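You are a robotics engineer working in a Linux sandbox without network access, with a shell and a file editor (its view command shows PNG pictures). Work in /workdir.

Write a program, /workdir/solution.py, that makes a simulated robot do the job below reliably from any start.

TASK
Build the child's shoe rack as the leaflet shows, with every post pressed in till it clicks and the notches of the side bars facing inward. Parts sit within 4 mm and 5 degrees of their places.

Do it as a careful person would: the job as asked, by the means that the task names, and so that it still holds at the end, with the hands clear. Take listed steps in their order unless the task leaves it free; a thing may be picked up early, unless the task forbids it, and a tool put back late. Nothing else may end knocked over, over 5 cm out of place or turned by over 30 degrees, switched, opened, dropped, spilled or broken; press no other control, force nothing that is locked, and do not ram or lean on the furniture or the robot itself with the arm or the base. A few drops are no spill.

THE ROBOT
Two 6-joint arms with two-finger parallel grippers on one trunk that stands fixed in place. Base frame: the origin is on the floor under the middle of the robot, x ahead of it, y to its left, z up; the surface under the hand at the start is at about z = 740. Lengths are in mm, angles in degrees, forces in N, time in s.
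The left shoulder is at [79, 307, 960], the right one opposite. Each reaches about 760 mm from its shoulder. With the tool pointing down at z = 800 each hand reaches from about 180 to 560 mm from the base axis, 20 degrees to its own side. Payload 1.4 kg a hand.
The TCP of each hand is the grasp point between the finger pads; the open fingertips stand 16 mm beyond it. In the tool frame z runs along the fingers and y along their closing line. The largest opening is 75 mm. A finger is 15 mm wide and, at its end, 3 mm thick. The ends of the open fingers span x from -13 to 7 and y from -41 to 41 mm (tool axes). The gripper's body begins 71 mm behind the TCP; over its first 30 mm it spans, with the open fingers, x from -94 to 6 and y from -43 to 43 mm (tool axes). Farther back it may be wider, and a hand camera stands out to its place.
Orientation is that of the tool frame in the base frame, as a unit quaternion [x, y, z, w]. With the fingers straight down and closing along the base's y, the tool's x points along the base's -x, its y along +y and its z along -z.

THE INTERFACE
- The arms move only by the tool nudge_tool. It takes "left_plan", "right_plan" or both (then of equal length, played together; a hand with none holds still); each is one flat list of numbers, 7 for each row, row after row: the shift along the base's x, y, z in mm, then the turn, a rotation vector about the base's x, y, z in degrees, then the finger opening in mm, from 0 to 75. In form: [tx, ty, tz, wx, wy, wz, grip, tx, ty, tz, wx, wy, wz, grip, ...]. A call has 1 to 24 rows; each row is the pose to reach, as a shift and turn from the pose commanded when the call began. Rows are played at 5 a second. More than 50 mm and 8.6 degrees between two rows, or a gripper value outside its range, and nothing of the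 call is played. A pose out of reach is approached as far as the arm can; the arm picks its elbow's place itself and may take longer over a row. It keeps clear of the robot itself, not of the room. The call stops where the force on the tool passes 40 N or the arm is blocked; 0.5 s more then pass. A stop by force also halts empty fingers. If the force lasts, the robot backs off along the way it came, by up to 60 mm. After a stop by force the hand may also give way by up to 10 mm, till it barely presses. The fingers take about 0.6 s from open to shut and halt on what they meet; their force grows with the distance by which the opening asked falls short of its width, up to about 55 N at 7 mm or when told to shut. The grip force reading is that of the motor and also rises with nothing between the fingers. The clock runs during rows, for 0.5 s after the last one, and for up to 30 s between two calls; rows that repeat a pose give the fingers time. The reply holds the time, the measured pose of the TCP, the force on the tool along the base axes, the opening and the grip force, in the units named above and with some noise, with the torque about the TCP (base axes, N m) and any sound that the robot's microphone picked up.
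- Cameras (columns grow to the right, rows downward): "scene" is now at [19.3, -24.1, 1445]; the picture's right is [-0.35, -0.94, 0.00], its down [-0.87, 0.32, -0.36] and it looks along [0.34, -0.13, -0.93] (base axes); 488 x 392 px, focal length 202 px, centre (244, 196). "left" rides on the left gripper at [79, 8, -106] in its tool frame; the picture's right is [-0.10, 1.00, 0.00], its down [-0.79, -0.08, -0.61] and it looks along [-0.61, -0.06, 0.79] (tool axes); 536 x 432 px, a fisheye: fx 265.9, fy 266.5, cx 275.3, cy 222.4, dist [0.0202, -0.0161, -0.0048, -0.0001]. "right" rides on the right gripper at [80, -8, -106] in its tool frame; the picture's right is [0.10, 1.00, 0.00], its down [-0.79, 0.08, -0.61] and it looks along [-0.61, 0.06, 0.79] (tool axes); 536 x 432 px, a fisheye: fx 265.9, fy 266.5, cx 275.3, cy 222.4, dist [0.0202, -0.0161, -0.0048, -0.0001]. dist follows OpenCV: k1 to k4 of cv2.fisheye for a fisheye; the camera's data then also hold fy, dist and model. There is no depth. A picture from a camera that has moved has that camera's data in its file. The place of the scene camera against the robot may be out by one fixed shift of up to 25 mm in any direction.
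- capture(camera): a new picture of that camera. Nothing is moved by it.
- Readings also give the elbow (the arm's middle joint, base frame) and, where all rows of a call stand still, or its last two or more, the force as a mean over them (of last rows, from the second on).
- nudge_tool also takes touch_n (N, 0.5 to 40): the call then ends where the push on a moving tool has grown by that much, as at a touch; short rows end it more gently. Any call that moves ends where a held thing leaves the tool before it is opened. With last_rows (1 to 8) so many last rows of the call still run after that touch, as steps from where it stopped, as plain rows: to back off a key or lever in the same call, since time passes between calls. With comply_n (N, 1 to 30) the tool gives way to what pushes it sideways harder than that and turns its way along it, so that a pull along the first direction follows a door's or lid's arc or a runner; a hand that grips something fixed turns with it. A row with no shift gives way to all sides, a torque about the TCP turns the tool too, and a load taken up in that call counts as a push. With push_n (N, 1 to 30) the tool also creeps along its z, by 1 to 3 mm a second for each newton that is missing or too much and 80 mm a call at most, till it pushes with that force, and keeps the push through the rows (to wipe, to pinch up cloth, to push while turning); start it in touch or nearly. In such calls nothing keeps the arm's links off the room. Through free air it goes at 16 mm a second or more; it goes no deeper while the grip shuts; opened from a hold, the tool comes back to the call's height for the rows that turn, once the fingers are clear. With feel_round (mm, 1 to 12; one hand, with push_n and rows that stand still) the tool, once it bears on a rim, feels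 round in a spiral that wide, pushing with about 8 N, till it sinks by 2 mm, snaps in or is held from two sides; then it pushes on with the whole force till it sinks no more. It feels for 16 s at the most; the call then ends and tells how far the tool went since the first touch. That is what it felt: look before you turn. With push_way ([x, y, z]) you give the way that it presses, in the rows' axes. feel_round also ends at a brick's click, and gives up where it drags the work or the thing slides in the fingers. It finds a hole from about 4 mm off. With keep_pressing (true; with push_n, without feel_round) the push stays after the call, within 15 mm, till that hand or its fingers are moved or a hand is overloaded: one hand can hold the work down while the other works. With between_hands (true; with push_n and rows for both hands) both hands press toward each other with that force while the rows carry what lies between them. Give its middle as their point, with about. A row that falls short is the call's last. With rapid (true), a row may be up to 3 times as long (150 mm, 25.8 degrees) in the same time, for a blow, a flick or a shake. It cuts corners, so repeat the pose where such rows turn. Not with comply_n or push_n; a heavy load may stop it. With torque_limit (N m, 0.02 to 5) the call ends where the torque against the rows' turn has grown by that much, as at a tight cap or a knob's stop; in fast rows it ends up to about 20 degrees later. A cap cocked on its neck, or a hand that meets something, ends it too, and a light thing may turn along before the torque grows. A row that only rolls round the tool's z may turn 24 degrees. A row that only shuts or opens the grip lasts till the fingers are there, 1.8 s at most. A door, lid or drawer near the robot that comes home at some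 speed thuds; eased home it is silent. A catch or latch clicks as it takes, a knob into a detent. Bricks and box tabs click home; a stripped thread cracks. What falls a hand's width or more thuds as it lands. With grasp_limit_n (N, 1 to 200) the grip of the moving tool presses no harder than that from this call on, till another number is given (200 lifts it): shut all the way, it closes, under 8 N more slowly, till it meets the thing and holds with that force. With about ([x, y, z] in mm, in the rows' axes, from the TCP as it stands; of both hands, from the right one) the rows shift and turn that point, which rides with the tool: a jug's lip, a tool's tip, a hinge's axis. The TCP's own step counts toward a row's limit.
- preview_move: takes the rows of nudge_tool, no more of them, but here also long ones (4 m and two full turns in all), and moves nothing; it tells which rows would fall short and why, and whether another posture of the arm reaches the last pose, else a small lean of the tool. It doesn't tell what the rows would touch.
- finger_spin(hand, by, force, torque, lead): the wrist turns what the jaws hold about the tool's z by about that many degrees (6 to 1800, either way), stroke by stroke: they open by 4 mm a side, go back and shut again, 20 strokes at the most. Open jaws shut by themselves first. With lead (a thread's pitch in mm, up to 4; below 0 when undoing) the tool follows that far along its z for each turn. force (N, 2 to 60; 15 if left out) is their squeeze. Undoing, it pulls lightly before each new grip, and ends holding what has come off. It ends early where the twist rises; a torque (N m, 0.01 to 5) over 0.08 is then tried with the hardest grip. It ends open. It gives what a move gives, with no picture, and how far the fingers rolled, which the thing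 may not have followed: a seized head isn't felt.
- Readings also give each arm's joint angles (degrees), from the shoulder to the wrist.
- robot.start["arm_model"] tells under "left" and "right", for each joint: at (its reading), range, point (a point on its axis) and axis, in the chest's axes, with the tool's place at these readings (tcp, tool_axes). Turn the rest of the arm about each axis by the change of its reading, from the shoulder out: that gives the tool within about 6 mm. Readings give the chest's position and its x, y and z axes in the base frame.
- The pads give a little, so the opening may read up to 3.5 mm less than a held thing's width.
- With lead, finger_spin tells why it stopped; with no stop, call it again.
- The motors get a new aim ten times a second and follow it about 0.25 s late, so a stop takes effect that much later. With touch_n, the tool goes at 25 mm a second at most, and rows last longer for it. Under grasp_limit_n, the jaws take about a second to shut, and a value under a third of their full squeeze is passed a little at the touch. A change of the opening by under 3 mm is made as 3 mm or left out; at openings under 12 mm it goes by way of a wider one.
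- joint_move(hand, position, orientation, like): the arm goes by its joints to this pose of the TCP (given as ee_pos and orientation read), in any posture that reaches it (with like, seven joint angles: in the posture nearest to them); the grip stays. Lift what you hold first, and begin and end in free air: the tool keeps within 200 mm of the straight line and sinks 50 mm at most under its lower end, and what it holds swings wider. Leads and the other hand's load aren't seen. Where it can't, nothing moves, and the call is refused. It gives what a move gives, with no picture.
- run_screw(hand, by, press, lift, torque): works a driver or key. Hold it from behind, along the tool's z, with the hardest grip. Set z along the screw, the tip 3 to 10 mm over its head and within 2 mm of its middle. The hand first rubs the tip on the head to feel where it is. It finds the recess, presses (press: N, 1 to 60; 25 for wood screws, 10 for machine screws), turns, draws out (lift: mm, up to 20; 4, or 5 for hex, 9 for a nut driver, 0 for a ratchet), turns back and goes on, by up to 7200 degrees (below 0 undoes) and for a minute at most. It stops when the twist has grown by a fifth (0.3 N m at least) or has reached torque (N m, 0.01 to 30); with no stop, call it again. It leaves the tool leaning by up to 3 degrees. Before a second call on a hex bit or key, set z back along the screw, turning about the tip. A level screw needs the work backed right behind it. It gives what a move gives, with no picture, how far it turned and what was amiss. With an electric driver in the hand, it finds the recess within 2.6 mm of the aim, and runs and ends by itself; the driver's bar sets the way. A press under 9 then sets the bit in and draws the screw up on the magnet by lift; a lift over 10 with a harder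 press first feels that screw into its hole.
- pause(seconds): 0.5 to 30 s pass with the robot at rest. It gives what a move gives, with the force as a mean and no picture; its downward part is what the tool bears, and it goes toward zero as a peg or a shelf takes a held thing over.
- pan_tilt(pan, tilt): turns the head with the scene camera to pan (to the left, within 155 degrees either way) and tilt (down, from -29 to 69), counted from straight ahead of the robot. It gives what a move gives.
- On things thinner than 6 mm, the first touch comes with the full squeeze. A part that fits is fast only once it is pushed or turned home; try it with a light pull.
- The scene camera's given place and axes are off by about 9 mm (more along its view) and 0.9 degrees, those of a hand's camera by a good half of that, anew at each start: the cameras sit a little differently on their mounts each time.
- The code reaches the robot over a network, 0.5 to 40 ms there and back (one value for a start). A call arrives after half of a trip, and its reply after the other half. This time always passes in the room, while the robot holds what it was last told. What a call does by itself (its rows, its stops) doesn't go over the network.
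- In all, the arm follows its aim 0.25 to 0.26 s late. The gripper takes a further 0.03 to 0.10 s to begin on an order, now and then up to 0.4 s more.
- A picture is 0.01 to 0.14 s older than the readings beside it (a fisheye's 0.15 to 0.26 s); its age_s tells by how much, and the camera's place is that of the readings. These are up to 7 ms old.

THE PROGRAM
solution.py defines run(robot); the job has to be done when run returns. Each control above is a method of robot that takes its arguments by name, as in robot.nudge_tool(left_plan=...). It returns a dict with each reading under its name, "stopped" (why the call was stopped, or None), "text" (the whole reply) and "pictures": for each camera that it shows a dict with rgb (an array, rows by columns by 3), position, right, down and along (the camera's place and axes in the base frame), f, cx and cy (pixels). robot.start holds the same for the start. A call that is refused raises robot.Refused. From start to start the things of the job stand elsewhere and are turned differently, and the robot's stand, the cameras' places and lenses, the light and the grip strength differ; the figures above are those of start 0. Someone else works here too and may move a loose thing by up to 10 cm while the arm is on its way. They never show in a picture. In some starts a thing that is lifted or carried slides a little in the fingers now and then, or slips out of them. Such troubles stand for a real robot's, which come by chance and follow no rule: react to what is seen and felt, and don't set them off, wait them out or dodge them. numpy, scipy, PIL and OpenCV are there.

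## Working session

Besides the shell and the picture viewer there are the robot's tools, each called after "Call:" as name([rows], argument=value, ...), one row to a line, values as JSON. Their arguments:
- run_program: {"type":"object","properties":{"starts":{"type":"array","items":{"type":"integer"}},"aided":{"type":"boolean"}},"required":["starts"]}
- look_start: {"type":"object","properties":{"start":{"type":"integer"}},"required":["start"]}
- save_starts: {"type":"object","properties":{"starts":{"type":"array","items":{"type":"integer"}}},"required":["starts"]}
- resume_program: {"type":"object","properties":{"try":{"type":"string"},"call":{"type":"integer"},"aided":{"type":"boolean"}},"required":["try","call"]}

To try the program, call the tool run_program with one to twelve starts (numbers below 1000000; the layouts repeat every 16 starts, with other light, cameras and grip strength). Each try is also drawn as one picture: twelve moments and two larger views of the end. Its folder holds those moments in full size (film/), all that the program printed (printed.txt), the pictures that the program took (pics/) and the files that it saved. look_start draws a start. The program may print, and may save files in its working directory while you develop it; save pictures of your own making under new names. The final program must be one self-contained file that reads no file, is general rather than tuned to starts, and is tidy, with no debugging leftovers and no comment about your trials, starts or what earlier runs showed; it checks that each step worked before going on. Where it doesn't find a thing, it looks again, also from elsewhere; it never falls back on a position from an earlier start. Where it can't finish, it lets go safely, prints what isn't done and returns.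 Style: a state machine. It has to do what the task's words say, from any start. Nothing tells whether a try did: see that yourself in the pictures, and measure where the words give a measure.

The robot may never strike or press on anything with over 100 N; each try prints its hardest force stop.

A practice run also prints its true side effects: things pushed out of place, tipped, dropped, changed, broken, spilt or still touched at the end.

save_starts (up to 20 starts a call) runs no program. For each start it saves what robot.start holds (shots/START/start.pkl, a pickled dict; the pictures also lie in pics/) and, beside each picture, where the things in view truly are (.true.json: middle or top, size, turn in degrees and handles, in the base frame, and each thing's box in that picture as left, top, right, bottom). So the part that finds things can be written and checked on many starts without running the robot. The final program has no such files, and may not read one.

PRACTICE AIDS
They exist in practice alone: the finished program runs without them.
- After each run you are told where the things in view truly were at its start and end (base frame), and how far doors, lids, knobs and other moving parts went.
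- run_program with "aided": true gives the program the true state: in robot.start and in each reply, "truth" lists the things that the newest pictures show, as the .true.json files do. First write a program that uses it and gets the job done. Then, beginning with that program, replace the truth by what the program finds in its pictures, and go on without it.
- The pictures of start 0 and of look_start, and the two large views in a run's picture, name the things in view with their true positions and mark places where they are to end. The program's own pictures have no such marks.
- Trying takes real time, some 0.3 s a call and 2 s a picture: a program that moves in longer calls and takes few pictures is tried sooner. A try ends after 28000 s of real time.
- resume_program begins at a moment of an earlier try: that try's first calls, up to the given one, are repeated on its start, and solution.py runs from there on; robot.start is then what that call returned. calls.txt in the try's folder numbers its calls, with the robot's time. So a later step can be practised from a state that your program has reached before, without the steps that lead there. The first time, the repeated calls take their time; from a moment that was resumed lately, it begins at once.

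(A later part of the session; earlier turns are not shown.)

```bash
cd /workdir/dev && cat > fk.sh <<'E'
#!/bin/bash
# fk.sh flip
export OMP_NUM_THREADS=1
timeout 570 python fake.py $1 0 1 2 3 4 5 6 7 > f0.txt 2>&1 & sleep 2; timeout 570 python fake.py $1 8 9 10 11 12 13 14 15 > f1.txt 2>&1; wait; cat f0.txt f1.txt | uniq -c | sed -e 's/Not done: \([^,]*\),.*/Not done: \1/' -e 's/Ppl[0-4] fl[0-4] //g' -e 's/Ppr[0-4] fr[0-4] //g' -e 's/Rpr[0-4] fr[0-4] //g' | grep -v "is built"
E
chmod +x fk.sh; ./fk.sh 0
```

```text
     11 left middle bar, choose: no hand can bring a middle bar there
      1 Not done: left middle bar
      1 L0 19s calls 96 pics 30 rows 962 worst (4, 'pick', 'right middle bar', 'right') Mpr5 fr2
      3 upper far rail, fit: the left arm finds no free way
      1 upper middle rail, fit: the left arm finds no free way
      1 L1 54s calls 318 pics 116 rows 3039 worst (2, 'pick', 'upper near rail', 'right') Mpl1 fl0 Mpl6 sl Mpl2 fl0 Tpl3 fl1 Tpl12 sl Tpl2 fl0 Rpl8 fl2 fl2 fl2 fl2 Rpr7 fr3 fr3 Rpr7 fr3
      7 upper near right post, fit: the right arm finds no free way
      1 L2 65s calls 338 pics 126 rows 3277 worst (1, 'pick', 'right top bar', 'left') Mpl3 fl0 Mpl11 sl Mpl3 fl1 fl1 fl1 fl1 fl1 fl1 fl1 fl1 Tpl7 sl Tpl1 fl0 Tpl15 sl Tpl7 sl Tpr1 fr0 Rpr5 fr3 Rpr6 fr2 Rpr5 fr1
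      1 L3 46s calls 324 pics 117 rows 3053 worst (0, 'pick', 'left top bar', 'left') Ppr6 fr1 Mpr3 fr0 Mpl3 fl0 Ppl7 hl fr0 Ppl7 hl fr0 Tpr4 fr0 Tpl19 sl Tpl2 fl1 Rpr7 fr3 Rpr6 fr2 Rpr6 fr1
      1 L4 45s calls 323 pics 119 rows 3036 worst (1, 'pick', 'upper middle rail', 'right') Ppl7 hl fr0 Mpl4 fl1 Mpl6 sl Mpl1 fl0 Ppl7 hl fr0 Tpl1 fl0 Tpl9 hl fr0 Rpr7 fr4 Rpr7 fr3 Rpr6 fr2
      1 right middle bar, carry: the middle bar is held so that it can't be fitted
      1 right middle bar, search: no middle bar is to be found
      1 Not done: right middle bar
      1 L5 34s calls 172 pics 76 rows 1799 worst (1, 'set_down', 'right middle bar', 'left') Mpl6 sl Mpl1 fl0 Mpl21 sl Mpl9 sl Mpr6
      1 L6 48s calls 325 pics 120 rows 3122 worst (1, 'pick', 'right top bar', 'right') Ppl7 hl fr1 Mpl1 fl0 Mpl8 sl Mpl3 fl1 Rpr5 fr4 Rpr5 fr3 Ppl10 hl fr2 Tpl1 fl0 Tpl7 sl Tpr3 fr0 Rpr11 fr7 Rpr9 fr7 Rpr8 fr4
      1 right top bar, pick: the right arm finds no free way
      1 upper near rail, pick: the left arm finds no free way
      1 L7 59s calls 351 pics 123 rows 3252 worst (-1, 'pick', 'upper near rail', 'right') Ppl6 fl5 Mpl6 fl0 Mpl14 sl Mpl8 sl Mpl6 sl Mpr2 fr0 Ppl7 hl fr1 Tpl6 sl Tpl1 fl0 Tpr11 Tpl14 sl Tpr4 fr1 Rpr7 fr4 Rpr6 fr3 Rpr10 Rpr10 fr4
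     11 right top bar, choose: no hand can bring a top bar there
      1 Not done: right top bar
      1 L8 44s calls 240 pics 85 rows 2238 worst (5, 'pick', 'lower near rail', 'right') Mpl1 fl0 Mpl8 hl fr0 Ppl7 hl fr0 Tpl1 fl0
      7 right top bar, pick: the right arm finds no free way
      4 upper far rail, fit: the right arm finds no free way
      1 L9 74s calls 360 pics 125 rows 3517 worst (2, 'pick', 'right top bar', 'right') Ppl7 hl fr1 Mpl2 fl1 Mpl12 sl Mpl6 sl Mpr1 fr0 Ppl8 hl fr1 Ppl5 fl4 Tpl2 fl0 Tpl15 sl Tpl9 sl Tpl6 sl Tpr3 Tpr3 Tpr4 Tpr6 Tpr4 Tpr5 Tpr5 Tpr4 fr1 Rpr6 fr4 fr4 fr4 fr4 fr4 Rpr5 fr4 Rpr5 fr3
      1 lower near right post, fit: the right arm finds no free way
     11 right top bar, choose: no hand can bring a top bar there
      1 Not done: right top bar
      1 L10 57s calls 270 pics 90 rows 2577 worst (1, 'pick', 'right middle bar', 'right') fl1 Mpr2 fr1 Mpl8 sl Mpl6 sl Mpr6 fr0 Ppl7 hl fr0 Tpl6 sl Tpl1 fl0
      1 L11 51s calls 351 pics 125 rows 3360 worst (1, 'pick', 'right middle bar', 'right') Ppl7 hl fr1 Ppl7 hl fr0 Mpl1 fl0 Mpl14 sl Mpl7 sl Mpl6 sl Mpr4 fr0 Ppl10 hl fr2 Ppl9 hl fr0 Tpl2 fl0 Tpr4 fr0 Rpr5 fr4 Rpr5 fr4 Rpr5 fr3
     11 right top bar, choose: no hand can bring a top bar there
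      1 Not done: right top bar
      1 L12 50s calls 254 pics 85 rows 2422 worst (6, 'pick', 'left top bar', 'left') Mpl1 fl0 Mpl9 sl Mpl3 fl1 Tpl7 sl Tpl1 fl0
      1 L13 46s calls 320 pics 117 rows 3064 worst (0, 'pick', 'right top bar', 'right') Ppl7 hl fr1 Mpl2 fl0 Mpr4 fr0 Ppl7 hl fr1 Ppl7 fl4 Tpl2 fl1 Tpl8 sl Tpr2 fr0 Rpr5 fr4 Rpr7 fr4 Rpr6 fr4
     11 left middle bar, choose: no hand can bring a middle bar there
      1 Not done: left middle bar
      1 L14 17s calls 94 pics 30 rows 878 worst (5, 'pick', 'right middle bar', 'left') Mpl5 fl1
      2 upper near right post, fit: the right arm finds no free way
      1 L15 63s calls 359 pics 125 rows 3424 worst (-3, 'set_down', 'right top bar', 'left') Mpl1 fl0 Mpl11 sl Mpl6 sl Mpr1 fr0 Ppl7 fl3 fl1 fl1 Tpl7 sl Tpl2 fl0 Tpl16 sl Tpl7 sl Tpl6 sl Tpr1 fr0 Rpr5 fr4 Rpr5 fr2 Rpr5 fr1
```

```bash
cd /workdir/dev && export OMP_NUM_THREADS=1 && cat > t35.py <<'E'
from fake import *
Job.PATIENCE=0
for n in map(int,sys.argv[1:]):
    job=run(n); b=job.belief; pl=job.planner; seat=job.seat; G=GRASPS[seat.kind]
    for part in b.of(seat.kind):
        if part.built or part.pose is None: continue
        print('part',part.pose[:3,3],heading(part.pose[:3,0]),'posts left',[t.pose[:2,3].round().tolist() for t in b.of(POST) if not t.built],'spots',len(pl.spots(part,70)))
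        for h in HANDS:
            c,T=pl.options(h,part,G,[part.pose],'pick'); v,_=pl.seatings(part,G,seat)
            print(h,'pick',[(i,round(float(x),1)) for i,x in enumerate(c[0]) if x<99]); print('   seat',[(i,round(float(x),1)) for i,x in enumerate(v[h]) if x<99])
E
python t35.py 0 12 14 8 10 2>&1 | cut -c1-420
```

```text
left middle bar, choose: no hand can bring a middle bar there
Not done: left middle bar, lower far rail, lower middle rail, lower near rail, upper far left post, upper far right post, upper near left post, upper near right post, left top bar, right top bar, upper far rail, upper middle rail, upper near rail
L0 13s calls 96 pics 30 rows 962 worst (4, 'pick', 'right middle bar', 'right') Ppl0 fl0 Ppr1 fr0 Ppl0 fl0 Ppr1 fr0 Mpr5 fr2
part [251. 298. 740.] -92.0 posts left [[465.0, 276.0], [467.0, 226.0], [470.0, 177.0], [472.0, 127.0]] spots 8
left pick []
   seat [(0, 1.5), (2, 0.1), (4, 0.1), (6, 0.2), (10, 0.9), (12, 0.1), (14, 2.3), (16, 0.1), (18, 4.0), (24, 1.1), (30, 1.8), (36, 2.7), (40, 0.5)]
right pick []
   seat [(2, 0.3), (4, 0.2), (6, 0.3), (12, 0.2), (16, 0.2), (18, 4.1)]
right top bar, choose: no hand can bring a top bar there
Not done: right top bar, upper far rail, upper middle rail, upper near rail
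L12 36s calls 254 pics 85 rows 2422 worst (6, 'pick', 'left top bar', 'left') Ppl0 fl0 Ppl1 fl1 Ppl0 fl0 Ppl1 fl1 Mpl1 fl0 Mpl9 sl Mpl3 fl1 Rpr2 fr2 Rpr1 fr1 Rpr1 fr1 Ppl0 fl0 Ppl3 fl2 Ppl0 fl0 Ppl1 fl1 Tpl7 sl Tpl1 fl0
part [270. 242. 740.] 90.0 posts left [] spots 53
left pick []
   seat []
right pick []
   seat [(5, 0.1), (7, 0.2), (13, 0.1), (17, 3.1), (19, 0.2)]
left middle bar, choose: no hand can bring a middle bar there
Not done: left middle bar, lower far rail, lower middle rail, lower near rail, upper far left post, upper far right post, upper near left post, upper near right post, left top bar, right top bar, upper far rail, upper middle rail, upper near rail
L14 12s calls 94 pics 30 rows 878 worst (5, 'pick', 'right middle bar', 'left') Ppl1 fl0 Ppl4 fl3 Ppl0 fl0 Ppl1 fl1 Mpl5 fl1
part [616. 365. 740.] -178.0 posts left [[546.0, 406.0], [551.0, 356.0], [556.0, 306.0], [561.0, 257.0]] spots 13
left pick []
   seat [(0, 2.4), (2, 0.0), (4, 0.1), (6, 0.2), (10, 1.4), (12, 0.1), (16, 0.0), (18, 0.2), (24, 1.7), (30, 2.9), (40, 0.8)]
right pick []
   seat []
right top bar, choose: no hand can bring a top bar there
Not done: right top bar, upper far rail, upper middle rail, upper near rail
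L8 31s calls 240 pics 85 rows 2238 worst (5, 'pick', 'lower near rail', 'right') Ppl1 fl0 Ppl4 fl3 Ppl0 fl0 Ppl1 fl1 Mpl1 fl0 Mpl8 hl fr0 Rpr2 fr1 Rpr2 fr0 Rpr2 fr1 Ppl1 fl0 Ppl7 hl fr0 Ppl0 fl0 Ppl2 fl1 Tpl1 fl0
part [589. 109. 740.] -146.0 posts left [] spots 70
left pick []
   seat []
right pick []
   seat [(5, 0.1), (7, 0.2), (13, 0.1), (17, 3.5), (19, 0.2)]
lower near right post, fit: the right arm finds no free way
Not done: lower near right post, left middle bar, right middle bar, lower far rail, lower middle rail, lower near rail, upper far left post, upper far right post, upper near left post, upper near right post, left top bar, right top bar, upper far rail, upper middle rail, upper near rail
L10 8s calls 62 pics 21 rows 618 worst (6, 'recover', 'lower near right post', 'left') Ppl0 fl0 Ppr2 fr0 Ppl0 fl0 Ppl1 fl1
Traceback (most recent call last):
  File "/workdir/dev/t35.py", line 7, in <module>
    print('part',part.pose[:3,3],heading(part.pose[:3,0]),'posts left',[t.pose[:2,3].round().tolist() for t in b.of(POST) if not t.built],'spots',len(pl.spots(part,70)))
                                                                        ~~~~~~^^^^^^
TypeError: 'NoneType' object is not subscriptable
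```

```bash
cd /workdir/dev && export OMP_NUM_THREADS=1 && cat > t36.py <<'E'
from t32 import *
def why(job,h,T,part,op=38):
    b=job.belief; r=job.room; q=b.kin[h].inverse(np.array([shifted(T,d*UP) for d in (0,22,65)])); m=b.kin[h].margin(q).min()
    if m<-89: return '--'
    B=r.body(h,q,op); d=r.distance(B[:,:-UPPER_ARM],[part]); k=np.unravel_index(d.argmin(),d.shape)
    return 'm%d d%d@%d/%d own%d'%(m,d.min(),k[0],k[1],r.own_gap(B).min())
job=setup(0); b=job.belief
for p in b.of(POST)[4:]: b.lose(p)
print([t.pose[:2,3] for t in b.of(POST)[:4]])
for p in b.of(POST)[:4]:
    if p.pose[0,3]<440: p.pose=shifted(p.pose,[50,0,0])
part=b.of(MIDDLE_BAR)[0]
for along in (0,21,33):
    row=[]
    for tilt in (-20,-10,0,10,20):
        g=min(bar_grasps([(along,tilt,0,8,0)]),key=lambda g:(part.pose@g.pose)[0,0]); row.append(why(job,'left',part.pose@g.pose,part))
    print(along,' | '.join(row))
q=b.kin['left'].inverse(tool([206,300,765])); print(job.room.own_gap(job.room.body('left',q,38)))
E
python t36.py
```

```text
[array([464.61, 276.41]), array([467.22, 226.48]), array([469.84, 176.55]), array([472.46, 126.62])]
0 m30 d-6@0/50 own39 | m39 d-1@0/44 own16 | m31 d-4@0/66 own-4 | m21 d-22@0/66 own-22 | m11 d-42@0/66 own-42
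21 m28 d-5@0/50 own55 | m38 d0@0/44 own30 | m36 d0@0/44 own4 | m25 d-21@0/66 own-21 | m15 d-42@0/66 own-42
33 m27 d-6@0/67 own66 | m37 d0@0/44 own40 | m39 d0@0/44 own13 | m28 d-12@0/66 own-12 | m18 d-30@0/66 own-30
-17.50571640833718
```

```bash
cd /workdir/dev && export OMP_NUM_THREADS=1 && python - <<'E'
from ed import sub
sub('src/e_room.py',
('''    def walls(self, P):''','''    def distance(self'''),
'''    def walls(self, P):
        """Distance from the table, the window, the leaflet and the robot's trunk."""
        x, y, height = P[..., 0], P[..., 1], P[..., 2] - TABLE
        leaflet = np.maximum(self.leaflet + height * (self.window - self.leaflet) / 260 - x, y - self.leaflet_end)
        return np.min([height, self.window - x, leaflet, self.trunk(P)], 0)

    def unknown(self, P):
        """Distance from where other things may stand about."""
        y, height = P[..., 1], P[..., 2] - TABLE
        if self.low is None:
            return height - 135
        beyond = np.maximum(y - self.high[1], self.low[1] - y)
        return np.minimum(np.maximum(28 - beyond, height - 70), np.maximum(150 - beyond, height - 215))

''',
'''        gaps = self.walls(centres)
''','''        unknown = self.unknown(centres) - radii
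        gaps = np.minimum(self.walls(centres), np.maximum(unknown, 3 + 0.06 * unknown) + radii)
''')
E
cat > t37.py <<'E'
from fake import *
_route=Room.route; k=[0]
def route(s,h,goal,op):
    t=time.time(); r=_route(s,h,goal,op)
    if r is None:
        b=s.belief; q=np.array([b.angles(h),goal]); load=b.held(h); T=b.kin[h].forward(q)
        B=s.body(h,q,op,load); d=s.distance(B[:,:-UPPER_ARM])
        print('  noroute %.1fs'%(time.time()-t),h,load and load.kind.name,op,'ends',s.clearance(h,q,op,load),d.argmin(1),d.min(1),T[:,:3,3].ravel(),(q/DEG).round().ravel(),'other',b.tool(OTHER[h])[:3,3])
        k[0]+=1; dump_obj((s,h,goal,op),f'/tmp/route{sys.argv[1]}_{k[0]}.pkl')
    return r
Room.route=route; Job.PATIENCE=2
for n in map(int,sys.argv[2:]): run(n)
E
(python t37.py a 1 2 7 > f0.txt 2>&1 & sleep 2; python t37.py b 9 10 15 > f1.txt 2>&1; wait; cat f0.txt f1.txt | cut -c1-300 | grep -v "^L\|^Not")
```

```text
  noroute 0.7s left rail 9 ends [23.39 26.12] [92  0] [23.39 26.12] [ 326.77 -144.31  820.07  429.23  138.73 1041.32] [  69.   52.   71.   49.  109. -112.   11.    9.   89.   63.   74.  103.] other [ 299.22 -470.08 1019.26]
  noroute 0.6s left rail 9 ends [23.39 26.12] [92  0] [23.39 26.12] [ 326.77 -144.31  820.07  429.23  138.73 1041.32] [  69.   52.   71.   49.  109. -112.   11.    9.   89.   63.   74.  103.] other [ 299.22 -470.08 1019.26]
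upper far rail, fit: the left arm finds no free way
  noroute 0.7s left rail 9 ends [23.39 26.12] [92  0] [23.39 26.12] [ 326.77 -144.31  820.07  429.23  138.73 1041.32] [  69.   52.   71.   49.  109. -112.   11.    9.   89.   63.   74.  103.] other [ 299.22 -470.08 1019.26]
  noroute 0.5s left rail 9 ends [23.39 26.12] [92  0] [23.39 26.12] [ 326.77 -144.31  820.07  429.23  138.73 1041.32] [  69.   52.   71.   49.  109. -112.   11.    9.   89.   63.   74.  103.] other [ 299.22 -470.08 1019.26]
upper far rail, fit: the left arm finds no free way
  noroute 0.6s left rail 9 ends [23.39 26.12] [92  0] [23.39 26.12] [ 326.77 -144.31  820.07  429.23  138.73 1041.32] [  69.   52.   71.   49.  109. -112.   11.    9.   89.   63.   74.  103.] other [ 299.22 -470.08 1019.26]
  noroute 0.5s left rail 9 ends [23.39 26.12] [92  0] [23.39 26.12] [ 326.77 -144.31  820.07  429.23  138.73 1041.32] [  69.   52.   71.   49.  109. -112.   11.    9.   89.   63.   74.  103.] other [ 299.22 -470.08 1019.26]
upper far rail, fit: the left arm finds no free way
  noroute 0.6s left rail 9 ends [23.39 45.  ] [92  0] [23.39 45.  ] [ 326.77 -144.31  820.07  320.14  520.74  967.54] [  69.   52.   71.   49.  109. -112.  -50.   11.   96.   68.   56.  -81.] other [ 299.22 -470.08 1019.26]
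  noroute 0.6s left rail 9 ends [23.39 45.  ] [92  0] [23.39 45.  ] [ 326.77 -144.31  820.07  320.14  520.74  967.54] [  69.   52.   71.   49.  109. -112.  -50.   11.   96.   68.   56.  -81.] other [ 299.22 -470.08 1019.26]
the left hand is not parked: the left arm finds no free way
  noroute 0.5s left None 75.0 ends [32.92 20.79] [ 0 26] [45.   20.79] [217.65 176.81 957.03 464.13 271.87 901.01] [ 73. -37. 145.  52. 146.  66.   5.  15. 109.  27.  96.  11.] other [326.91  25.76 932.87]
  noroute 0.2s right None 75.0 ends [45.   25.05] [ 0 67] [45.   25.05] [ 299.66 -468.96 1020.1   208.35 -145.33 1000.42] [-35.   6.  89.  76.  90.  -0.  78. -34. 135.  57. 145.  63.] other [ 305.08 -122.06 1008.63]
  noroute 0.2s right None 75.0 ends [45.   25.05] [ 0 67] [45.   25.05] [ 299.66 -468.96 1020.1   208.35 -145.33 1000.42] [-35.   6.  89.  76.  90.  -0.  78. -34. 135.  57. 145.  63.] other [ 305.08 -122.06 1008.63]
upper near right post, fit: the right arm finds no free way
  noroute 0.2s right None 75.0 ends [45.   25.71] [ 0 67] [45.   25.71] [ 299.66 -468.96 1020.1   162.53 -128.01  926.18] [-35.   6.  89.  76.  90.  -0.  74. -24. 136.  56. 121.  68.] other [ 305.65 -122.06 1009.32]
  noroute 0.2s right None 75.0 ends [45.   25.71] [ 0 67] [45.   25.71] [ 299.66 -468.96 1020.1   162.53 -128.01  926.18] [-35.   6.  89.  76.  90.  -0.  74. -24. 136.  56. 121.  68.] other [ 305.65 -122.06 1009.32]
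upper near right post, fit: the right arm finds no free way
  noroute 0.2s right None 75.0 ends [45. 45.] [0 0] [45. 45.] [ 299.66 -468.96 1020.1   218.99 -211.13  971.45] [-35.   6.  89.  76.  90.  -0.  72. -29. 139.  74. 151.  94.] other [ 305.04 -121.54 1009.55]
  noroute 0.1s right None 75.0 ends [45. 45.] [0 0] [45. 45.] [ 299.66 -468.96 1020.1   218.99 -211.13  971.45] [-35.   6.  89.  76.  90.  -0.  72. -29. 139.  74. 151.  94.] other [ 305.04 -121.54 1009.55]
upper near right post, fit: the right arm finds no free way
  noroute 0.6s right None 75.0 ends [45.  12.3] [ 0 72] [45.  12.3] [ 459.86   56.61 1071.24  310.89  208.64  824.47] [  33.   23.   73.   29.   55.  -23.   73.   71.   35.   68.  109. -109.] other [ 299.8   469.04 1019.92]
right top bar, pick: the right arm finds no free way
  noroute 0.2s left None 75.0 ends [34.83 45.  ] [62  0] [34.83 45.  ] [ 287.48   84.15  991.54  300.    470.   1020.  ] [ 66.  -2. 114.  57. 149.  78. -35.   6.  88.  76.  90.  -0.] other [ 425.49  -58.87 1055.35]
  noroute 0.2s left None 75.0 ends [34.83 45.  ] [62  0] [34.83 45.  ] [ 287.48   84.15  991.54  300.    470.   1020.  ] [ 66.  -2. 114.  57. 149.  78. -35.   6.  88.  76.  90.  -0.] other [ 425.49  -58.87 1055.35]
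upper near rail, pick: the left arm finds no free way
  noroute 0.2s left None 75.0 ends [34.83 45.  ] [62  0] [34.83 45.  ] [ 287.48   84.15  991.54  300.    470.   1020.  ] [ 66.  -2. 114.  57. 149.  78. -35.   6.  88.  76.  90.  -0.] other [ 425.49  -58.87 1055.35]
The rack is built.
  noroute 0.3s right None 75.0 ends [40.22 16.6 ] [66 68] [40.22 16.6 ] [ 461.99   35.84 1046.04  296.66  245.1   817.25] [ 27.  43.  42.  67.  35. -57.  67.  67.  41.  43.  96.  10.] other [ 301.11  469.24 1020.69]
right top bar, pick: the right arm finds no free way
  noroute 0.4s right None 75.0 ends [40.22 16.6 ] [66 68] [40.22 16.6 ] [ 461.99   35.84 1046.04  296.66  245.1   817.25] [ 27.  43.  42.  67.  35. -57.  67.  67.  41.  43.  96.  10.] other [ 301.11  469.24 1020.69]
  noroute 0.4s right None 75.0 ends [40.22 16.6 ] [66 68] [40.22 16.6 ] [ 461.99   35.84 1046.04  296.66  245.1   817.25] [ 27.  43.  42.  67.  35. -57.  67.  67.  41.  43.  96.  10.] other [ 301.11  469.24 1020.69]
right top bar, pick: the right arm finds no free way
  noroute 0.2s right None 75.0 ends [40.22 16.6 ] [66 68] [40.22 16.6 ] [ 461.99   35.84 1046.04  296.66  245.1   817.25] [ 27.  43.  42.  67.  35. -57.  67.  67.  41.  43.  96.  10.] other [ 301.11  469.24 1020.69]
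  noroute 0.3s right None 75.0 ends [40.22 16.6 ] [66 68] [40.22 16.6 ] [ 461.99   35.84 1046.04  296.66  245.1   817.25] [ 27.  43.  42.  67.  35. -57.  67.  67.  41.  43.  96.  10.] other [ 301.11  469.24 1020.69]
right top bar, pick: the right arm finds no free way
  noroute 0.1s right None 75.0 ends [45.   27.83] [ 0 67] [45.   33.27] [ 300.37 -470.4  1019.77  180.53 -186.63  931.89] [-35.   6.  88.  76.  90.  -0.  80. -33. 145.  66. 140.  88.] other [ 308.36 -195.07  887.42]
  noroute 0.2s right None 75.0 ends [45.   27.83] [ 0 67] [45.   33.27] [ 300.37 -470.4  1019.77  180.53 -186.63  931.89] [-35.   6.  88.  76.  90.  -0.  80. -33. 145.  66. 140.  88.] other [ 308.36 -195.07  887.42]
lower near right post, fit: the right arm finds no free way
right top bar, choose: no hand can bring a top bar there
right top bar, choose: no hand can bring a top bar there
right top bar, choose: no hand can bring a top bar there
  noroute 0.1s right None 75.0 ends [45.   39.65] [0 0] [45. 45.] [ 299.16 -469.69 1020.43  212.61 -221.84  953.15] [-35.   6.  88.  76.  90.  -0.  65. -27. 138.  75. 143.  98.] other [ 331.71 -159.13 1011.96]
  noroute 0.2s right None 75.0 ends [45.   39.65] [0 0] [45. 45.] [ 299.16 -469.69 1020.43  212.61 -221.84  953.15] [-35.   6.  88.  76.  90.  -0.  65. -27. 138.  75. 143.  98.] other [ 331.71 -159.13 1011.96]
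upper near right post, fit: the right arm finds no free way
  noroute 0.2s right None 75.0 ends [45.   42.83] [ 0 67] [45.   42.83] [ 299.16 -469.69 1020.43  233.93 -173.13  962.4 ] [-35.   6.  88.  76.  90.  -0.  72. -34. 145.  48. 151.  66.] other [ 330.93 -159.05 1011.14]
  noroute 0.2s right None 75.0 ends [45.   42.83] [ 0 67] [45.   42.83] [ 299.16 -469.69 1020.43  233.93 -173.13  962.4 ] [-35.   6.  88.  76.  90.  -0.  72. -34. 145.  48. 151.  66.] other [ 330.93 -159.05 1011.14]
upper near right post, fit: the right arm finds no free way
  noroute 0.2s left None 46 ends [45.   35.44] [ 0 26] [45.   35.44] [ 270.78  155.19 1073.97  316.85  237.65  819.94] [ 24. -22. 106.  64.  65. -34.   3.  18. 124.  36.  75.   6.] other [ 423.39   63.14 1017.53]
  noroute 0.3s left None 38.0 ends [12.51 45.  ] [50  0] [12.51 45.  ] [ 255.5    37.29  818.32  300.    470.   1020.  ] [ 55.  30. 104.  46.  90. -15. -35.   6.  88.  76.  90.  -0.] other [ 299.96 -470.68 1020.85]
The rack is built.
```

```bash
cd /workdir; ls; wc -l src/*; cat mk.sh; ls runs | tail -5
```

```text
build.py
dev
mk.sh
mont.py
pics
runs
shots
solution.py
src
start0
v
      0 src/__pycache__
    223 src/a_geometry.py
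    258 src/b_shapes.py
    206 src/c_belief.py
    422 src/d_sight.py
    118 src/e_room.py
    201 src/f_arm.py
    234 src/g_plan.py
    528 src/h_job.py
   2190 total
#!/bin/bash
# usage: mk.sh [snapshot to resume from]
cd /workdir
echo "RESUME = '$1'; STATES = 'survey choose search pick carry hand_over set_down fit secure press inspect recover finish'.split()" > dev/conf.py
python build.py solution.py dev/snap.py dev/conf.py dev/trace.py $2
012_start14
012_start3
012_start9
013_start0
014_start4wc: src/__pycache__: Is a directory
```

```bash
cd /workdir; cat src/a_geometry.py src/b_shapes.py
```

```text
"""Builds the child's shoe rack with two soft arms and their hand cameras.

Lengths are in mm, forces in N and angles in radians unless a name or a call says degrees.
Poses are 4 x 4 matrices in the base frame; small changes of pose are twists (shift, turn).
"""
import collections
import functools
import itertools
import re

import cv2
import numpy as np
from scipy.ndimage import gaussian_filter1d, maximum_filter
from scipy.spatial.transform import Rotation

HANDS = ("left", "right")
OTHER = {"left": "right", "right": "left"}
TABLE = 740.0
DEG = np.pi / 180
UP = np.array([0.0, 0.0, 1.0])


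class Trouble(Exception):
    """A step did not work; the state machine decides what to try next."""


# ---------------------------------------------------------------- geometry

def norm(v):
    return np.linalg.norm(v, axis=-1)


def unit(v):
    v = np.asarray(v, float)
    return v / (norm(v)[..., None] + 1e-12)


def hat(w):
    return np.array([[0, -w[2], w[1]], [w[2], 0, -w[0]], [-w[1], w[0], 0.0]])


def expm(w):
    angle = np.sqrt(w[0] ** 2 + w[1] ** 2 + w[2] ** 2)
    if angle < 1e-12:
        return np.eye(3)
    K = hat(np.asarray(w) / angle)
    return np.eye(3) + np.sin(angle) * K + (1 - np.cos(angle)) * K @ K


def logm(R):
    return Rotation.from_matrix(R).as_rotvec()


def pose(R, p):
    T = np.eye(4)
    T[:3, :3], T[:3, 3] = R, p
    return T


def at(x, y=0.0, z=0.0):
    return pose(np.eye(3), [x, y, z])


def turn(axis, degrees):
    return pose(expm(degrees * DEG * np.eye(3)["xyz".index(axis)]), 0)


def twist(d):
    return pose(expm(d[3:]), d[:3])


def inv(T):
    R = T[:3, :3].T
    return pose(R, -R @ T[:3, 3])


def apply(T, P):
    return np.asarray(P, float) @ np.swapaxes(T[..., :3, :3], -1, -2) + (T[:3, 3] if T.ndim == 2 else T[..., None, :3, 3])


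def shifted(T, d):
    T = T.copy()
    T[..., :3, 3] += d
    return T


def adjoint(T):
    """Takes a twist from the axes of T to those of the base."""
    A = np.zeros((6, 6))
    A[:3, :3] = A[3:, 3:] = T[:3, :3]
    A[:3, 3:] = hat(T[:3, 3]) @ T[:3, :3]
    return A


def between(A, B):
    """Shift and turn, in base axes, that lead from pose A to pose B."""
    return np.r_[B[:3, 3] - A[:3, 3], logm(B[:3, :3] @ A[:3, :3].T)]


def spread(shift, degrees):
    """Covariance of a twist from its standard deviations along and about the three axes."""
    return np.diag(np.r_[np.broadcast_to(shift, 3), np.broadcast_to(degrees, 3) * DEG] ** 2)


def carried(covariance, frame, T):
    """The covariance of a twist in the axes of the frame, as that of pose T in its own axes."""
    A = adjoint(inv(T) @ frame)
    return A @ covariance @ A.T


def local(A, B):
    """The twist, in the axes of A, that leads to B."""
    return between(np.eye(4), inv(A) @ B)


def aligned(a, b):
    """The smallest turn that takes direction a to direction b."""
    axis = np.cross(a, b)
    return pose(expm(unit(axis) * np.arctan2(norm(axis), a @ b)), 0)


def tool(p, azimuth=0.0, tilt=0.0):
    """A hand at p that points down, tilted toward the azimuth (both in degrees)."""
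    return at(*p) @ turn("z", azimuth) @ turn("y", 180 - tilt)


def heading(v):
    return np.arctan2(v[1], v[0]) / DEG


# ---------------------------------------------------------------- kinematics

JOINTS = [0, 1, 3, 4, 5, 6]


def turned(axis, angle, v):
    """Vectors v turned about a unit axis, for arrays of angles."""
    c, s = np.cos(angle)[..., None], np.sin(angle)[..., None]
    return v * c + np.cross(axis, v) * s + axis * (np.sum(axis * v, -1)[..., None] * (1 - c))


def angle_about(axis, a, b):
    """The angle about the axis that takes a to b."""
    along = np.sum(a * axis, -1) * np.sum(b * axis, -1)
    return np.arctan2(np.sum(axis * np.cross(a, b), -1), np.sum(a * b, -1) - along)


class Kinematics:
    """One arm: a swivel, three parallel pitch joints and two crossing wrist joints."""

    def __init__(self, start, hand):
        model, chest = start["arm_model"][hand], np.array(start["chest position"])
        self.home = np.array(model["at"])[JOINTS] * DEG
        self.limits = np.array(model["range"])[JOINTS] * DEG
        self.points = np.array(model["point"])[JOINTS] + chest
        self.axes = unit(np.array(model["axis"])[JOINTS])
        axes = Rotation.from_matrix(np.array(model["tool_axes"]).T).as_matrix()
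        self.tcp = pose(axes, model["tcp"] + chest)
        p, a = self.points, self.axes
        self.wrist = p[5] + a[5] * ((p[4] - p[5]) @ a[5])

    def frames(self, q):
        """How each link has moved from its home pose: (..., 6, 4, 4)."""
        q = np.asarray(q) - self.home
        out = np.zeros(q.shape + (4, 4))
        T = np.eye(4)
        for i in range(6):
            K = hat(self.axes[i])
            R = np.eye(3) + np.sin(q[..., i, None, None]) * K + (1 - np.cos(q[..., i, None, None])) * (K @ K)
            E = np.zeros(R.shape[:-2] + (4, 4))
            E[..., :3, :3], E[..., :3, 3], E[..., 3, 3] = R, self.points[i] - R @ self.points[i], 1
            T = out[..., i, :, :] = T @ E
        return out

    def forward(self, q):
        return self.frames(q)[..., 5, :, :] @ self.tcp

    def joint_lines(self, q):
        F = self.frames(q)
        R = F[..., :3, :3]
        return (R @ self.points[..., None])[..., 0] + F[..., :3, 3], (R @ self.axes[..., None])[..., 0]

    def jacobian(self, q, point):
        """Motion of a point that rides with the tool, and the tool's turn, for each joint."""
        p, a = self.joint_lines(q)
        return np.swapaxes(np.concatenate([np.cross(a, np.asarray(point)[..., None, :] - p), a], -1), -1, -2)

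    def weight_torque(self, q):
        """About what each joint bears of the arm's weight, in N m."""
        p, a = self.joint_lines(q)
        hand = p[5] + 0.35 * (self.forward(q)[:3, 3] - p[5])
        masses = [(1, (p[1] + p[2]) / 2, 1.2), (2, (p[2] + p[3]) / 2, 1.0), (3, p[4], 0.45), (4, p[5], 0.4),
                  (5, hand, 0.7)]
        return sum(np.sum(a * np.cross(c - p, -0.00981 * m * UP), 1) * (np.arange(6) <= link) for link, c, m in masses)

    def inverse(self, T):
        """Joint angles for an array of tool poses; NaN where the arm is too short."""
        p, a = self.points, self.axes
        M = T @ inv(self.tcp)
        R = M[..., :3, :3]
        wrist = R @ self.wrist + M[..., :3, 3] - p[0]
        q1 = angle_about(a[0], self.wrist - p[0], wrist)
        wrist, roll = turned(a[0], -q1, wrist) + p[0], turned(a[0], -q1, R @ a[5])
        yaw = unit(np.cross(a[1], roll)) * np.sign(np.cross(a[1], a[5]) @ a[4])
        pitch = angle_about(a[1], a[4], yaw)
        q5 = angle_about(yaw, turned(a[1], pitch, a[5]), roll)
        q6 = angle_about(roll, yaw, turned(a[0], -q1, R @ a[4]))
        flat = np.eye(3) - np.outer(a[1], a[1])
        goal = (wrist - turned(a[1], pitch, self.wrist - p[3]) - p[1]) @ flat
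        upper, fore = (p[2] - p[1]) @ flat, (p[3] - p[2]) @ flat
        cos = (np.sum(goal ** 2, -1) - upper @ upper - fore @ fore) / (2 * norm(upper) * norm(fore))
        bend = angle_about(a[1], upper, fore)
        q3 = np.sign(bend) * np.arccos(np.where(np.abs(cos) < 1, cos, np.nan)) - bend
        q2 = angle_about(a[1], upper + turned(a[1], q3, fore), goal)
        q = self.home + np.stack([q1, q2, q3, pitch - q2 - q3, q5, q6], -1)
        middle = self.limits.mean(1)
        return (q - middle + np.pi) % (2 * np.pi) - np.pi + middle

    def margin(self, q):
        """Distance to the nearest end of a joint's range, in degrees; a straight elbow counts as one."""
        limits = self.limits.copy()
        limits[2, 0] = 22 * DEG
        return np.nan_to_num(np.minimum(q - limits[:, 0], limits[:, 1] - q).min(-1) / DEG, nan=-90.0)
# ---------------------------------------------------------------- shapes

RING = np.array([[np.cos(a), np.sin(a), 0] for a in np.arange(24) * np.pi / 12])


def spaced(a, b, step):
    """Points spread evenly between a and b, the ends left out."""
    a, b = np.asarray(a, float), np.asarray(b, float)
    n = max(1, int(norm(b - a) / step))
    return a + (np.arange(n)[:, None] + 0.5) / n * (b - a)


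def cast_balls(balls, eye, rays):
    """How far each ray goes till it meets each ball (x, y, z, r)."""
    offset = balls[:, :3] - eye
    along = rays @ offset.T
    square = along ** 2 - np.sum(offset ** 2, 1) + balls[:, 3] ** 2
    depth = np.sqrt(np.maximum(square, 0))
    return np.where((square > 0) & (along + depth > 0), along - depth, np.inf)


class Shape:
    """Boxes (x0, x1, y0, y1, z0, z1), tubes (x, y, z0, z1, r), domes (x, y, z, r, height), dark holes (x, y, z, r)."""

    def __init__(self, boxes=(), tubes=(), domes=(), holes=(), step=5.0):
        self.boxes = np.array(boxes, float).reshape(-1, 3, 2)
        self.tubes = np.array(tubes, float).reshape(-1, 5)
        self.domes = np.array(domes, float).reshape(-1, 5)
        self.holes = np.array(holes, float).reshape(-1, 4)
        self.step = step
        lines = []
        for box, axis, i, j in itertools.product(self.boxes, range(3), range(2), range(2)):
            ends = box.T.copy()
            ends[:, axis - 1], ends[:, axis - 2] = box[axis - 1, i], box[axis - 2, j]
            lines.append((spaced(*ends, step), np.eye(3)[axis]))
        for x, y, z0, z1, r in self.tubes:
            lines += [(RING * r + [x, y, z], np.cross(UP, RING)) for z in (z0, z1)]
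        self.lines = lines
        self.points = np.vstack([p for p, _ in lines] + [[[x, y, z + h]] for x, y, z, _, h in self.domes])
        self.low, self.high = self.points.min(0), self.points.max(0)
        self.ball = np.r_[self.low + self.high, norm(self.high - self.low)] / 2
        self.corners = np.array(list(itertools.product(*zip(self.low, self.high))))

    def outline(self, eye, focal):
        """Points of the silhouette seen from the eye, with the direction that leads out of it."""
        lines = list(self.lines)
        for x, y, z0, z1, r in self.tubes:
            toward = np.r_[eye[:2] - [x, y], 0]
            spread = np.arccos(min(r / (norm(toward) + 1e-9), 1))
            for side in (-spread, spread):
                foot = r * unit(turned(UP, side, toward)) + [x, y, 0]
                lines.append((spaced(foot + z0 * UP, foot + z1 * UP, 3), UP))
        for x, y, z, r, height in self.domes:
            size = np.array([r, r, height])
            toward = (eye - [x, y, z]) / size
            ring = apply(aligned(UP, unit(toward)), RING)
            rim = toward / (toward @ toward) + np.sqrt(max(1 - 1 / (toward @ toward), 0)) * ring
            lines.append((rim * size + [x, y, z], np.cross(toward, ring) * size))
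        points = np.vstack([p for p, _ in lines])
        rays = points - eye
        out = unit(np.cross(np.vstack([np.broadcast_to(d, p.shape) for p, d in lines]), rays))
        a, b = (self.cast(eye, unit(rays + k * out)) for k in (-0.05, 0.05))
        edge = (np.isinf(a) ^ np.isinf(b)) & (np.abs(np.minimum(a, b) - norm(rays)) < 5)
        points, rays, out = points[edge], rays[edge], np.where(np.isinf(a)[:, None], -out, out)[edge]
        pixel = out * norm(rays)[:, None] / focal
        clear = np.isinf(self.cast(eye, unit(rays + 2.5 * pixel))) & np.isfinite(self.cast(eye, unit(rays - 2 * pixel)))
        return points[clear], out[clear]

    def cast(self, eye, rays):
        """How far each ray goes till it meets the shape; inf if it never does."""
        rays = np.where(np.abs(rays) < 1e-9, 1e-9, rays)
        ends = (self.boxes - eye[:, None]) / rays[:, None, :, None]
        enter, leave = np.minimum(ends[..., 0], ends[..., 1]).max(2), np.maximum(ends[..., 0], ends[..., 1]).min(2)
        hits = [np.where((enter < leave) & (enter > 0), enter, np.inf)]
        offset = eye[:2] - self.tubes[:, :2]
        a, b = np.sum(rays[:, :2] ** 2, 1)[:, None], rays[:, :2] @ offset.T
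        root = np.sqrt(np.maximum(b * b - a * (np.sum(offset ** 2, 1) - self.tubes[:, 4] ** 2), 0))
        z0, z1 = ((self.tubes[:, i] - eye[2]) / rays[:, 2:] for i in (2, 3))
        enter, leave = np.maximum((-b - root) / a, np.minimum(z0, z1)), np.minimum((root - b) / a, np.maximum(z0, z1))
        hits.append(np.where((enter < leave) & (enter > 0), enter, np.inf))
        for x, y, z, r, height in self.domes:
            squash = np.array([1, 1, r / height])
            ball = np.array([[x, y, z * squash[2], r]])
            hits.append(cast_balls(ball, eye * squash, unit(rays * squash)) / norm(rays * squash)[:, None])
        return np.hstack(hits).min(1)

    def shows_hole(self, eye, rays):
        found = np.zeros(len(rays), bool)
        for x, y, z, r in self.holes:
            found |= norm(eye[:2] + rays[:, :2] * (z - eye[2]) / (rays[:, 2:] + 1e-9) - [x, y]) < r
        return found

    def distance(self, points):
        beyond = np.abs(points[:, None] - self.boxes.mean(2)) - (self.boxes[..., 1] - self.boxes[..., 0]) / 2
        tubes = self.tubes.copy()
        tubes[:, 3] = self.high[2]
        around = np.stack([norm(points[:, None, :2] - tubes[:, :2]) - tubes[:, 4],
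                           np.maximum(tubes[:, 2] - points[:, 2:], points[:, 2:] - tubes[:, 3])], -1)
        return np.hstack([norm(np.maximum(d, 0)) + np.minimum(d.max(2), 0) for d in (beyond, around)]).min(1)


class Rod(Shape):
    """A glossy rod along z, of which a band of the given half width stands out in a picture."""

    def __init__(self, radius, length, band):
        super().__init__(tubes=[(0, 0, -length / 2, length / 2, radius)])
        self.radius, self.half, self.band = radius, length / 2, band

    def outline(self, eye, focal):
        toward = unit(eye * [1, 1, 0])
        side = np.cross(UP, toward)
        axis = spaced((3 - self.half) * UP, (self.half - 3) * UP, self.half / 24)
        points, out = [axis + self.band * side, axis - self.band * side], [0 * axis + side, 0 * axis - side]
        for end in (-UP, UP):
            across = np.linspace(-0.6, 0.6, 6)[:, None] * self.band / self.radius
            facing = across * side + np.sqrt(1 - across ** 2) * toward
            points.append(self.radius * facing + self.half * end)
            square = unit(np.cross(np.cross(UP, facing), points[-1] - eye))
            out.append(square * np.sign(square @ end)[:, None])
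        return np.vstack(points), np.vstack(out)


# ---------------------------------------------------------------- the parts, as the leaflet's kit has them

SOCKET_X, SOCKET_Y, NOTCH_PITCH = 155.8, 72.5, 40.5
SOCKETS = [(x, y) for x in (-SOCKET_X, SOCKET_X) for y in (-SOCKET_Y, SOCKET_Y)]
POST_MIDDLE, STOREY, BAR_FOOT, RAIL_MIDDLE = 67.0, 122.0, 108.0, 133.0
GROOVES = np.arange(-100, 101, 40)


class Kind:
    """A kind of thing: its shape and colour, its long axis, and the ways in which it can lie on the table.

    Its footprint is made of rectangles (x, y, half length, half breadth); its solid is a plainer shape to keep clear of.
    """

    def __init__(self, name, shape, colour, axis, rests, width=0.0, weight=0.0, footprint=None, solid=None):
        self.name, self.shape, self.colour, self.rests = name, shape, colour, rests
        self.width, self.weight = width, weight
        self.axis = np.eye(3)["xyz".index(axis)]
        self.round = isinstance(shape, Rod)
        size = shape.high - shape.low
        self.length, self.breadth = size @ self.axis, np.median(size)
        self.ends = shape.ball[:3] + np.outer([-0.5, 0.5], self.axis * (self.length - self.breadth))
        self.balls = np.array([np.r_[p, self.breadth / 2] for p in np.linspace(*self.ends, int(self.length / 16))])
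        self.solid = solid or shape
        self.footprint = np.array(footprint or [(0, 0, self.length / 2, self.breadth / 2)])


def bar_shape(capped):
    """A side bar along y; its notches open upward and toward +x."""
    cuts = [-61] + [y + d for y in (-NOTCH_PITCH, 0, NOTCH_PITCH) for d in (-7.25, 7.25)] + [61]
    boxes = [(-9.2, 9.2, -61, 61, 8.4, 19), (-9.2, -6, -61, 61, 19, 33.7)]
    boxes += [(-6, 9.2, y0, y1, 19, 33.7) for y0, y1 in zip(cuts[::2], cuts[1::2])]
    ends = (-SOCKET_Y, SOCKET_Y)
    if capped:
        return Shape(boxes, [(0, y, 0, 31.5, 12.5) for y in ends], [(0, y, 30, 12.9, 8.4) for y in ends], step=3)
    return Shape(boxes, [(0, y, 0, 40, 12.5) for y in ends], holes=[(0, y, 40, 11) for y in ends], step=3)


def shelf_shape():
    boxes = [(x - 9, x + 9, -62.5, 62.5, 4.5, 19.5) for x in (-SOCKET_X, SOCKET_X)]
    boxes += [(-150, 150, y - 11.5, y + 11.5, 11.5, 17.5) for y in np.arange(-1.5, 2) * 32.1]
    return Shape(boxes, [(x, y, 7, 26, 12.5) for x, y in SOCKETS], holes=[(x, y, 26, 11) for x, y in SOCKETS], step=7)


def holder_shape():
    boxes = [(x - 10, x + 10, -120, 120, 0, 12) for x in (-110, 110)] + [(-100, 100, -10, 10, 0, 4)]
    boxes += [(x - 10, x + 10, y - 2.5, y + 2.5, 12, 20) for x in (-110, 110) for y in np.r_[GROOVES - 9, GROOVES + 9]]
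    return Shape(boxes, step=7)


def bar_rests(height):
    lying = [at(0, 0, 12.5) @ turn("z", -90) @ turn("y", roll) @ at(0, 0, -height / 2) for roll in (90, -90)]
    return [turn("z", -90)] + lying


SHELF = Kind("shelf", shelf_shape(), "teal", "x", [np.eye(4)])
BLOCK = Kind("post block", Shape([(-46.3, 46.3, -100, 100, 0, 30)], step=6), "wood", "y", [turn("z", -90)])
HOLDER = Kind("rail holder", holder_shape(), "wood", "x", [np.eye(4)],
              footprint=[(-110, 0, 10, 120), (110, 0, 10, 120), (0, 0, 100, 10)],
              solid=Shape([(-120, -100, -120, 120, 0, 20), (100, 120, -120, 120, 0, 20), (-100, 100, -10, 10, 0, 4)]))
POST = Kind("post", Rod(8, 118, 7.3), "black", "z", [at(0, 0, 8) @ turn("y", 90)], 16, 0.25)
RAIL = Kind("rail", Rod(6, 320, 5.4), "silver", "z", [at(0, 0, 6) @ turn("y", 90)], 12, 0.6)
MIDDLE_BAR = Kind("middle bar", bar_shape(False), "teal", "y", bar_rests(40), 18.4, 0.4)
TOP_BAR = Kind("top bar", bar_shape(True), "orange", "y", bar_rests(38), 18.4, 0.4)
BARS = (MIDDLE_BAR, TOP_BAR)
KIT = [SHELF, BLOCK, HOLDER] + [POST] * 8 + [MIDDLE_BAR] * 2 + [TOP_BAR] * 2 + [RAIL] * 6
SEATED = spread(0.3, 0.3)
STORES = {BLOCK: (POST, [at(x, y, POST_MIDDLE) for x in (-25, 25) for y in (-75, -25, 25, 75)], spread([0.4, 0.4, 0.3], 0.6)),
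          HOLDER: (RAIL, [at(0, y, 18) @ turn("y", 90) for y in GROOVES], spread([0.2, 0.5, 0.5], 0.1))}


# ---------------------------------------------------------------- the robot's own shape

MOUNTS = {"left": pose(expm(np.radians([-28.44, -31.35, 91.78])), [78.85, 7.82, -105.57]),
          "right": pose(expm(np.radians([-30.6, -27.74, 81.11])), [79.26, -7.82, -106.42])}
FINGER = np.array([  # z, thickness, bevel of the inner face, x of the back edge
    [-71, 10, 3, -50], [-45, 22, 2.9, -50], [-42, 20.24, 2.78, -47.77], [-32, 16.14, 2.15, -40.6],
    [-20, 11.09, 1.43, -32.88], [-9, 6.84, 0.8, -26.06], [-2, 5.71, 0.31, -21.54], [6, 4.24, 0.05, -15.89],
    [13, 3.13, 0.11, -9.23], [16, 2.79, 0, -6.4]])
FINGER_FRONT = 5.7
WIDE = 75.0


def finger_at(z):
    return [np.interp(z, FINGER[:, 0], FINGER[:, i]) for i in (1, 2, 3)]


def finger_edges():
    """The three edges of each wide open finger that its camera sees."""
    z = np.r_[15.5, 15, 14, np.arange(13, -42, -1.5)]
    thickness, bevel, back = finger_at(z)
    front = FINGER_FRONT + 0 * z
    return np.array([np.c_[x, side * (WIDE / 2 + y), z] for side in (-1, 1)
                     for x, y in ((front, thickness), (front, bevel), (back, 0 * z))])


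@functools.lru_cache(maxsize=None)
def hand_balls(opening):
    """Balls (x, y, z, r) in tool axes that fill the hand, and the room that each is to be given."""
    balls = []
    for side, z in itertools.product((-1, 1), (14.4, 7, -2, -11, -21, -33, -46, -61)):
        thickness, _, back = finger_at(z)
        r = thickness / 2 + 0.2
        balls += [(x, side * (opening + thickness) / 2, z, r, max(0, -z / 12))
                  for x in np.linspace(back + r, FINGER_FRONT - r, 3)]
    balls += [(x, y, -86, 17, 8) for x in (-79, -56, -32, -9) for y in (-28, 0, 28)]
    balls += [(-44, 0, z, 36, 12) for z in (-125, -160, -195)]
    balls += [(15, 0, -112, 12, 8), (40, 0, -120, 12, 8), (65, 0, -126, 12, 8), (86, 0, -115, 21, 8)]
    return np.array(balls)[:, :4], np.array(balls)[:, 4]


def moved_balls(T, balls):
    centres = apply(T, balls[:, :3])
    return np.concatenate([centres, np.broadcast_to(balls[:, 3:], centres.shape[:-1] + (1,))], -1)


def ball_gaps(a, b):
    """The least gap between two sets of balls."""
    squares = np.sum(a[..., None, :3] ** 2, -1) + np.sum(b[..., None, :, :3] ** 2, -1)
    squares = squares - 2 * a[..., :3] @ np.swapaxes(b[..., :3], -1, -2)
    return (np.sqrt(np.maximum(squares, 0)) - a[..., 3:] - b[..., None, :, 3]).min((-2, -1))


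LINK_BALLS, UPPER_ARM = 13, 7


def arm_balls(kin, q, opening):
    """The balls of the hand and then, from the wrist to the foot, those of the links; with their room."""
    points, _ = kin.joint_lines(q)
    shoulder, elbow, wrist, yaw = (points[..., i, :] for i in (1, 2, 3, 4))
    centres = [yaw] + [wrist + k * (elbow - wrist) for k in (0, 0.2, 0.4, 0.6, 0.8)]
    centres += [elbow + k * (shoulder - elbow) for k in (0, 0.2, 0.4, 0.6, 0.8, 1)] + [shoulder - 40 * UP]
    radii = np.array([42, 42, 40, 45, 50, 55, 55, 45, 42, 42, 42, 50, 50.0])
    links = np.concatenate([np.stack(centres, -2), np.broadcast_to(radii[:, None], q.shape[:-1] + (LINK_BALLS, 1))], -1)
    balls, room = hand_balls(round(opening))
    return np.concatenate([moved_balls(kin.forward(q), balls), links], -2), np.r_[room, [15] * LINK_BALLS]
```

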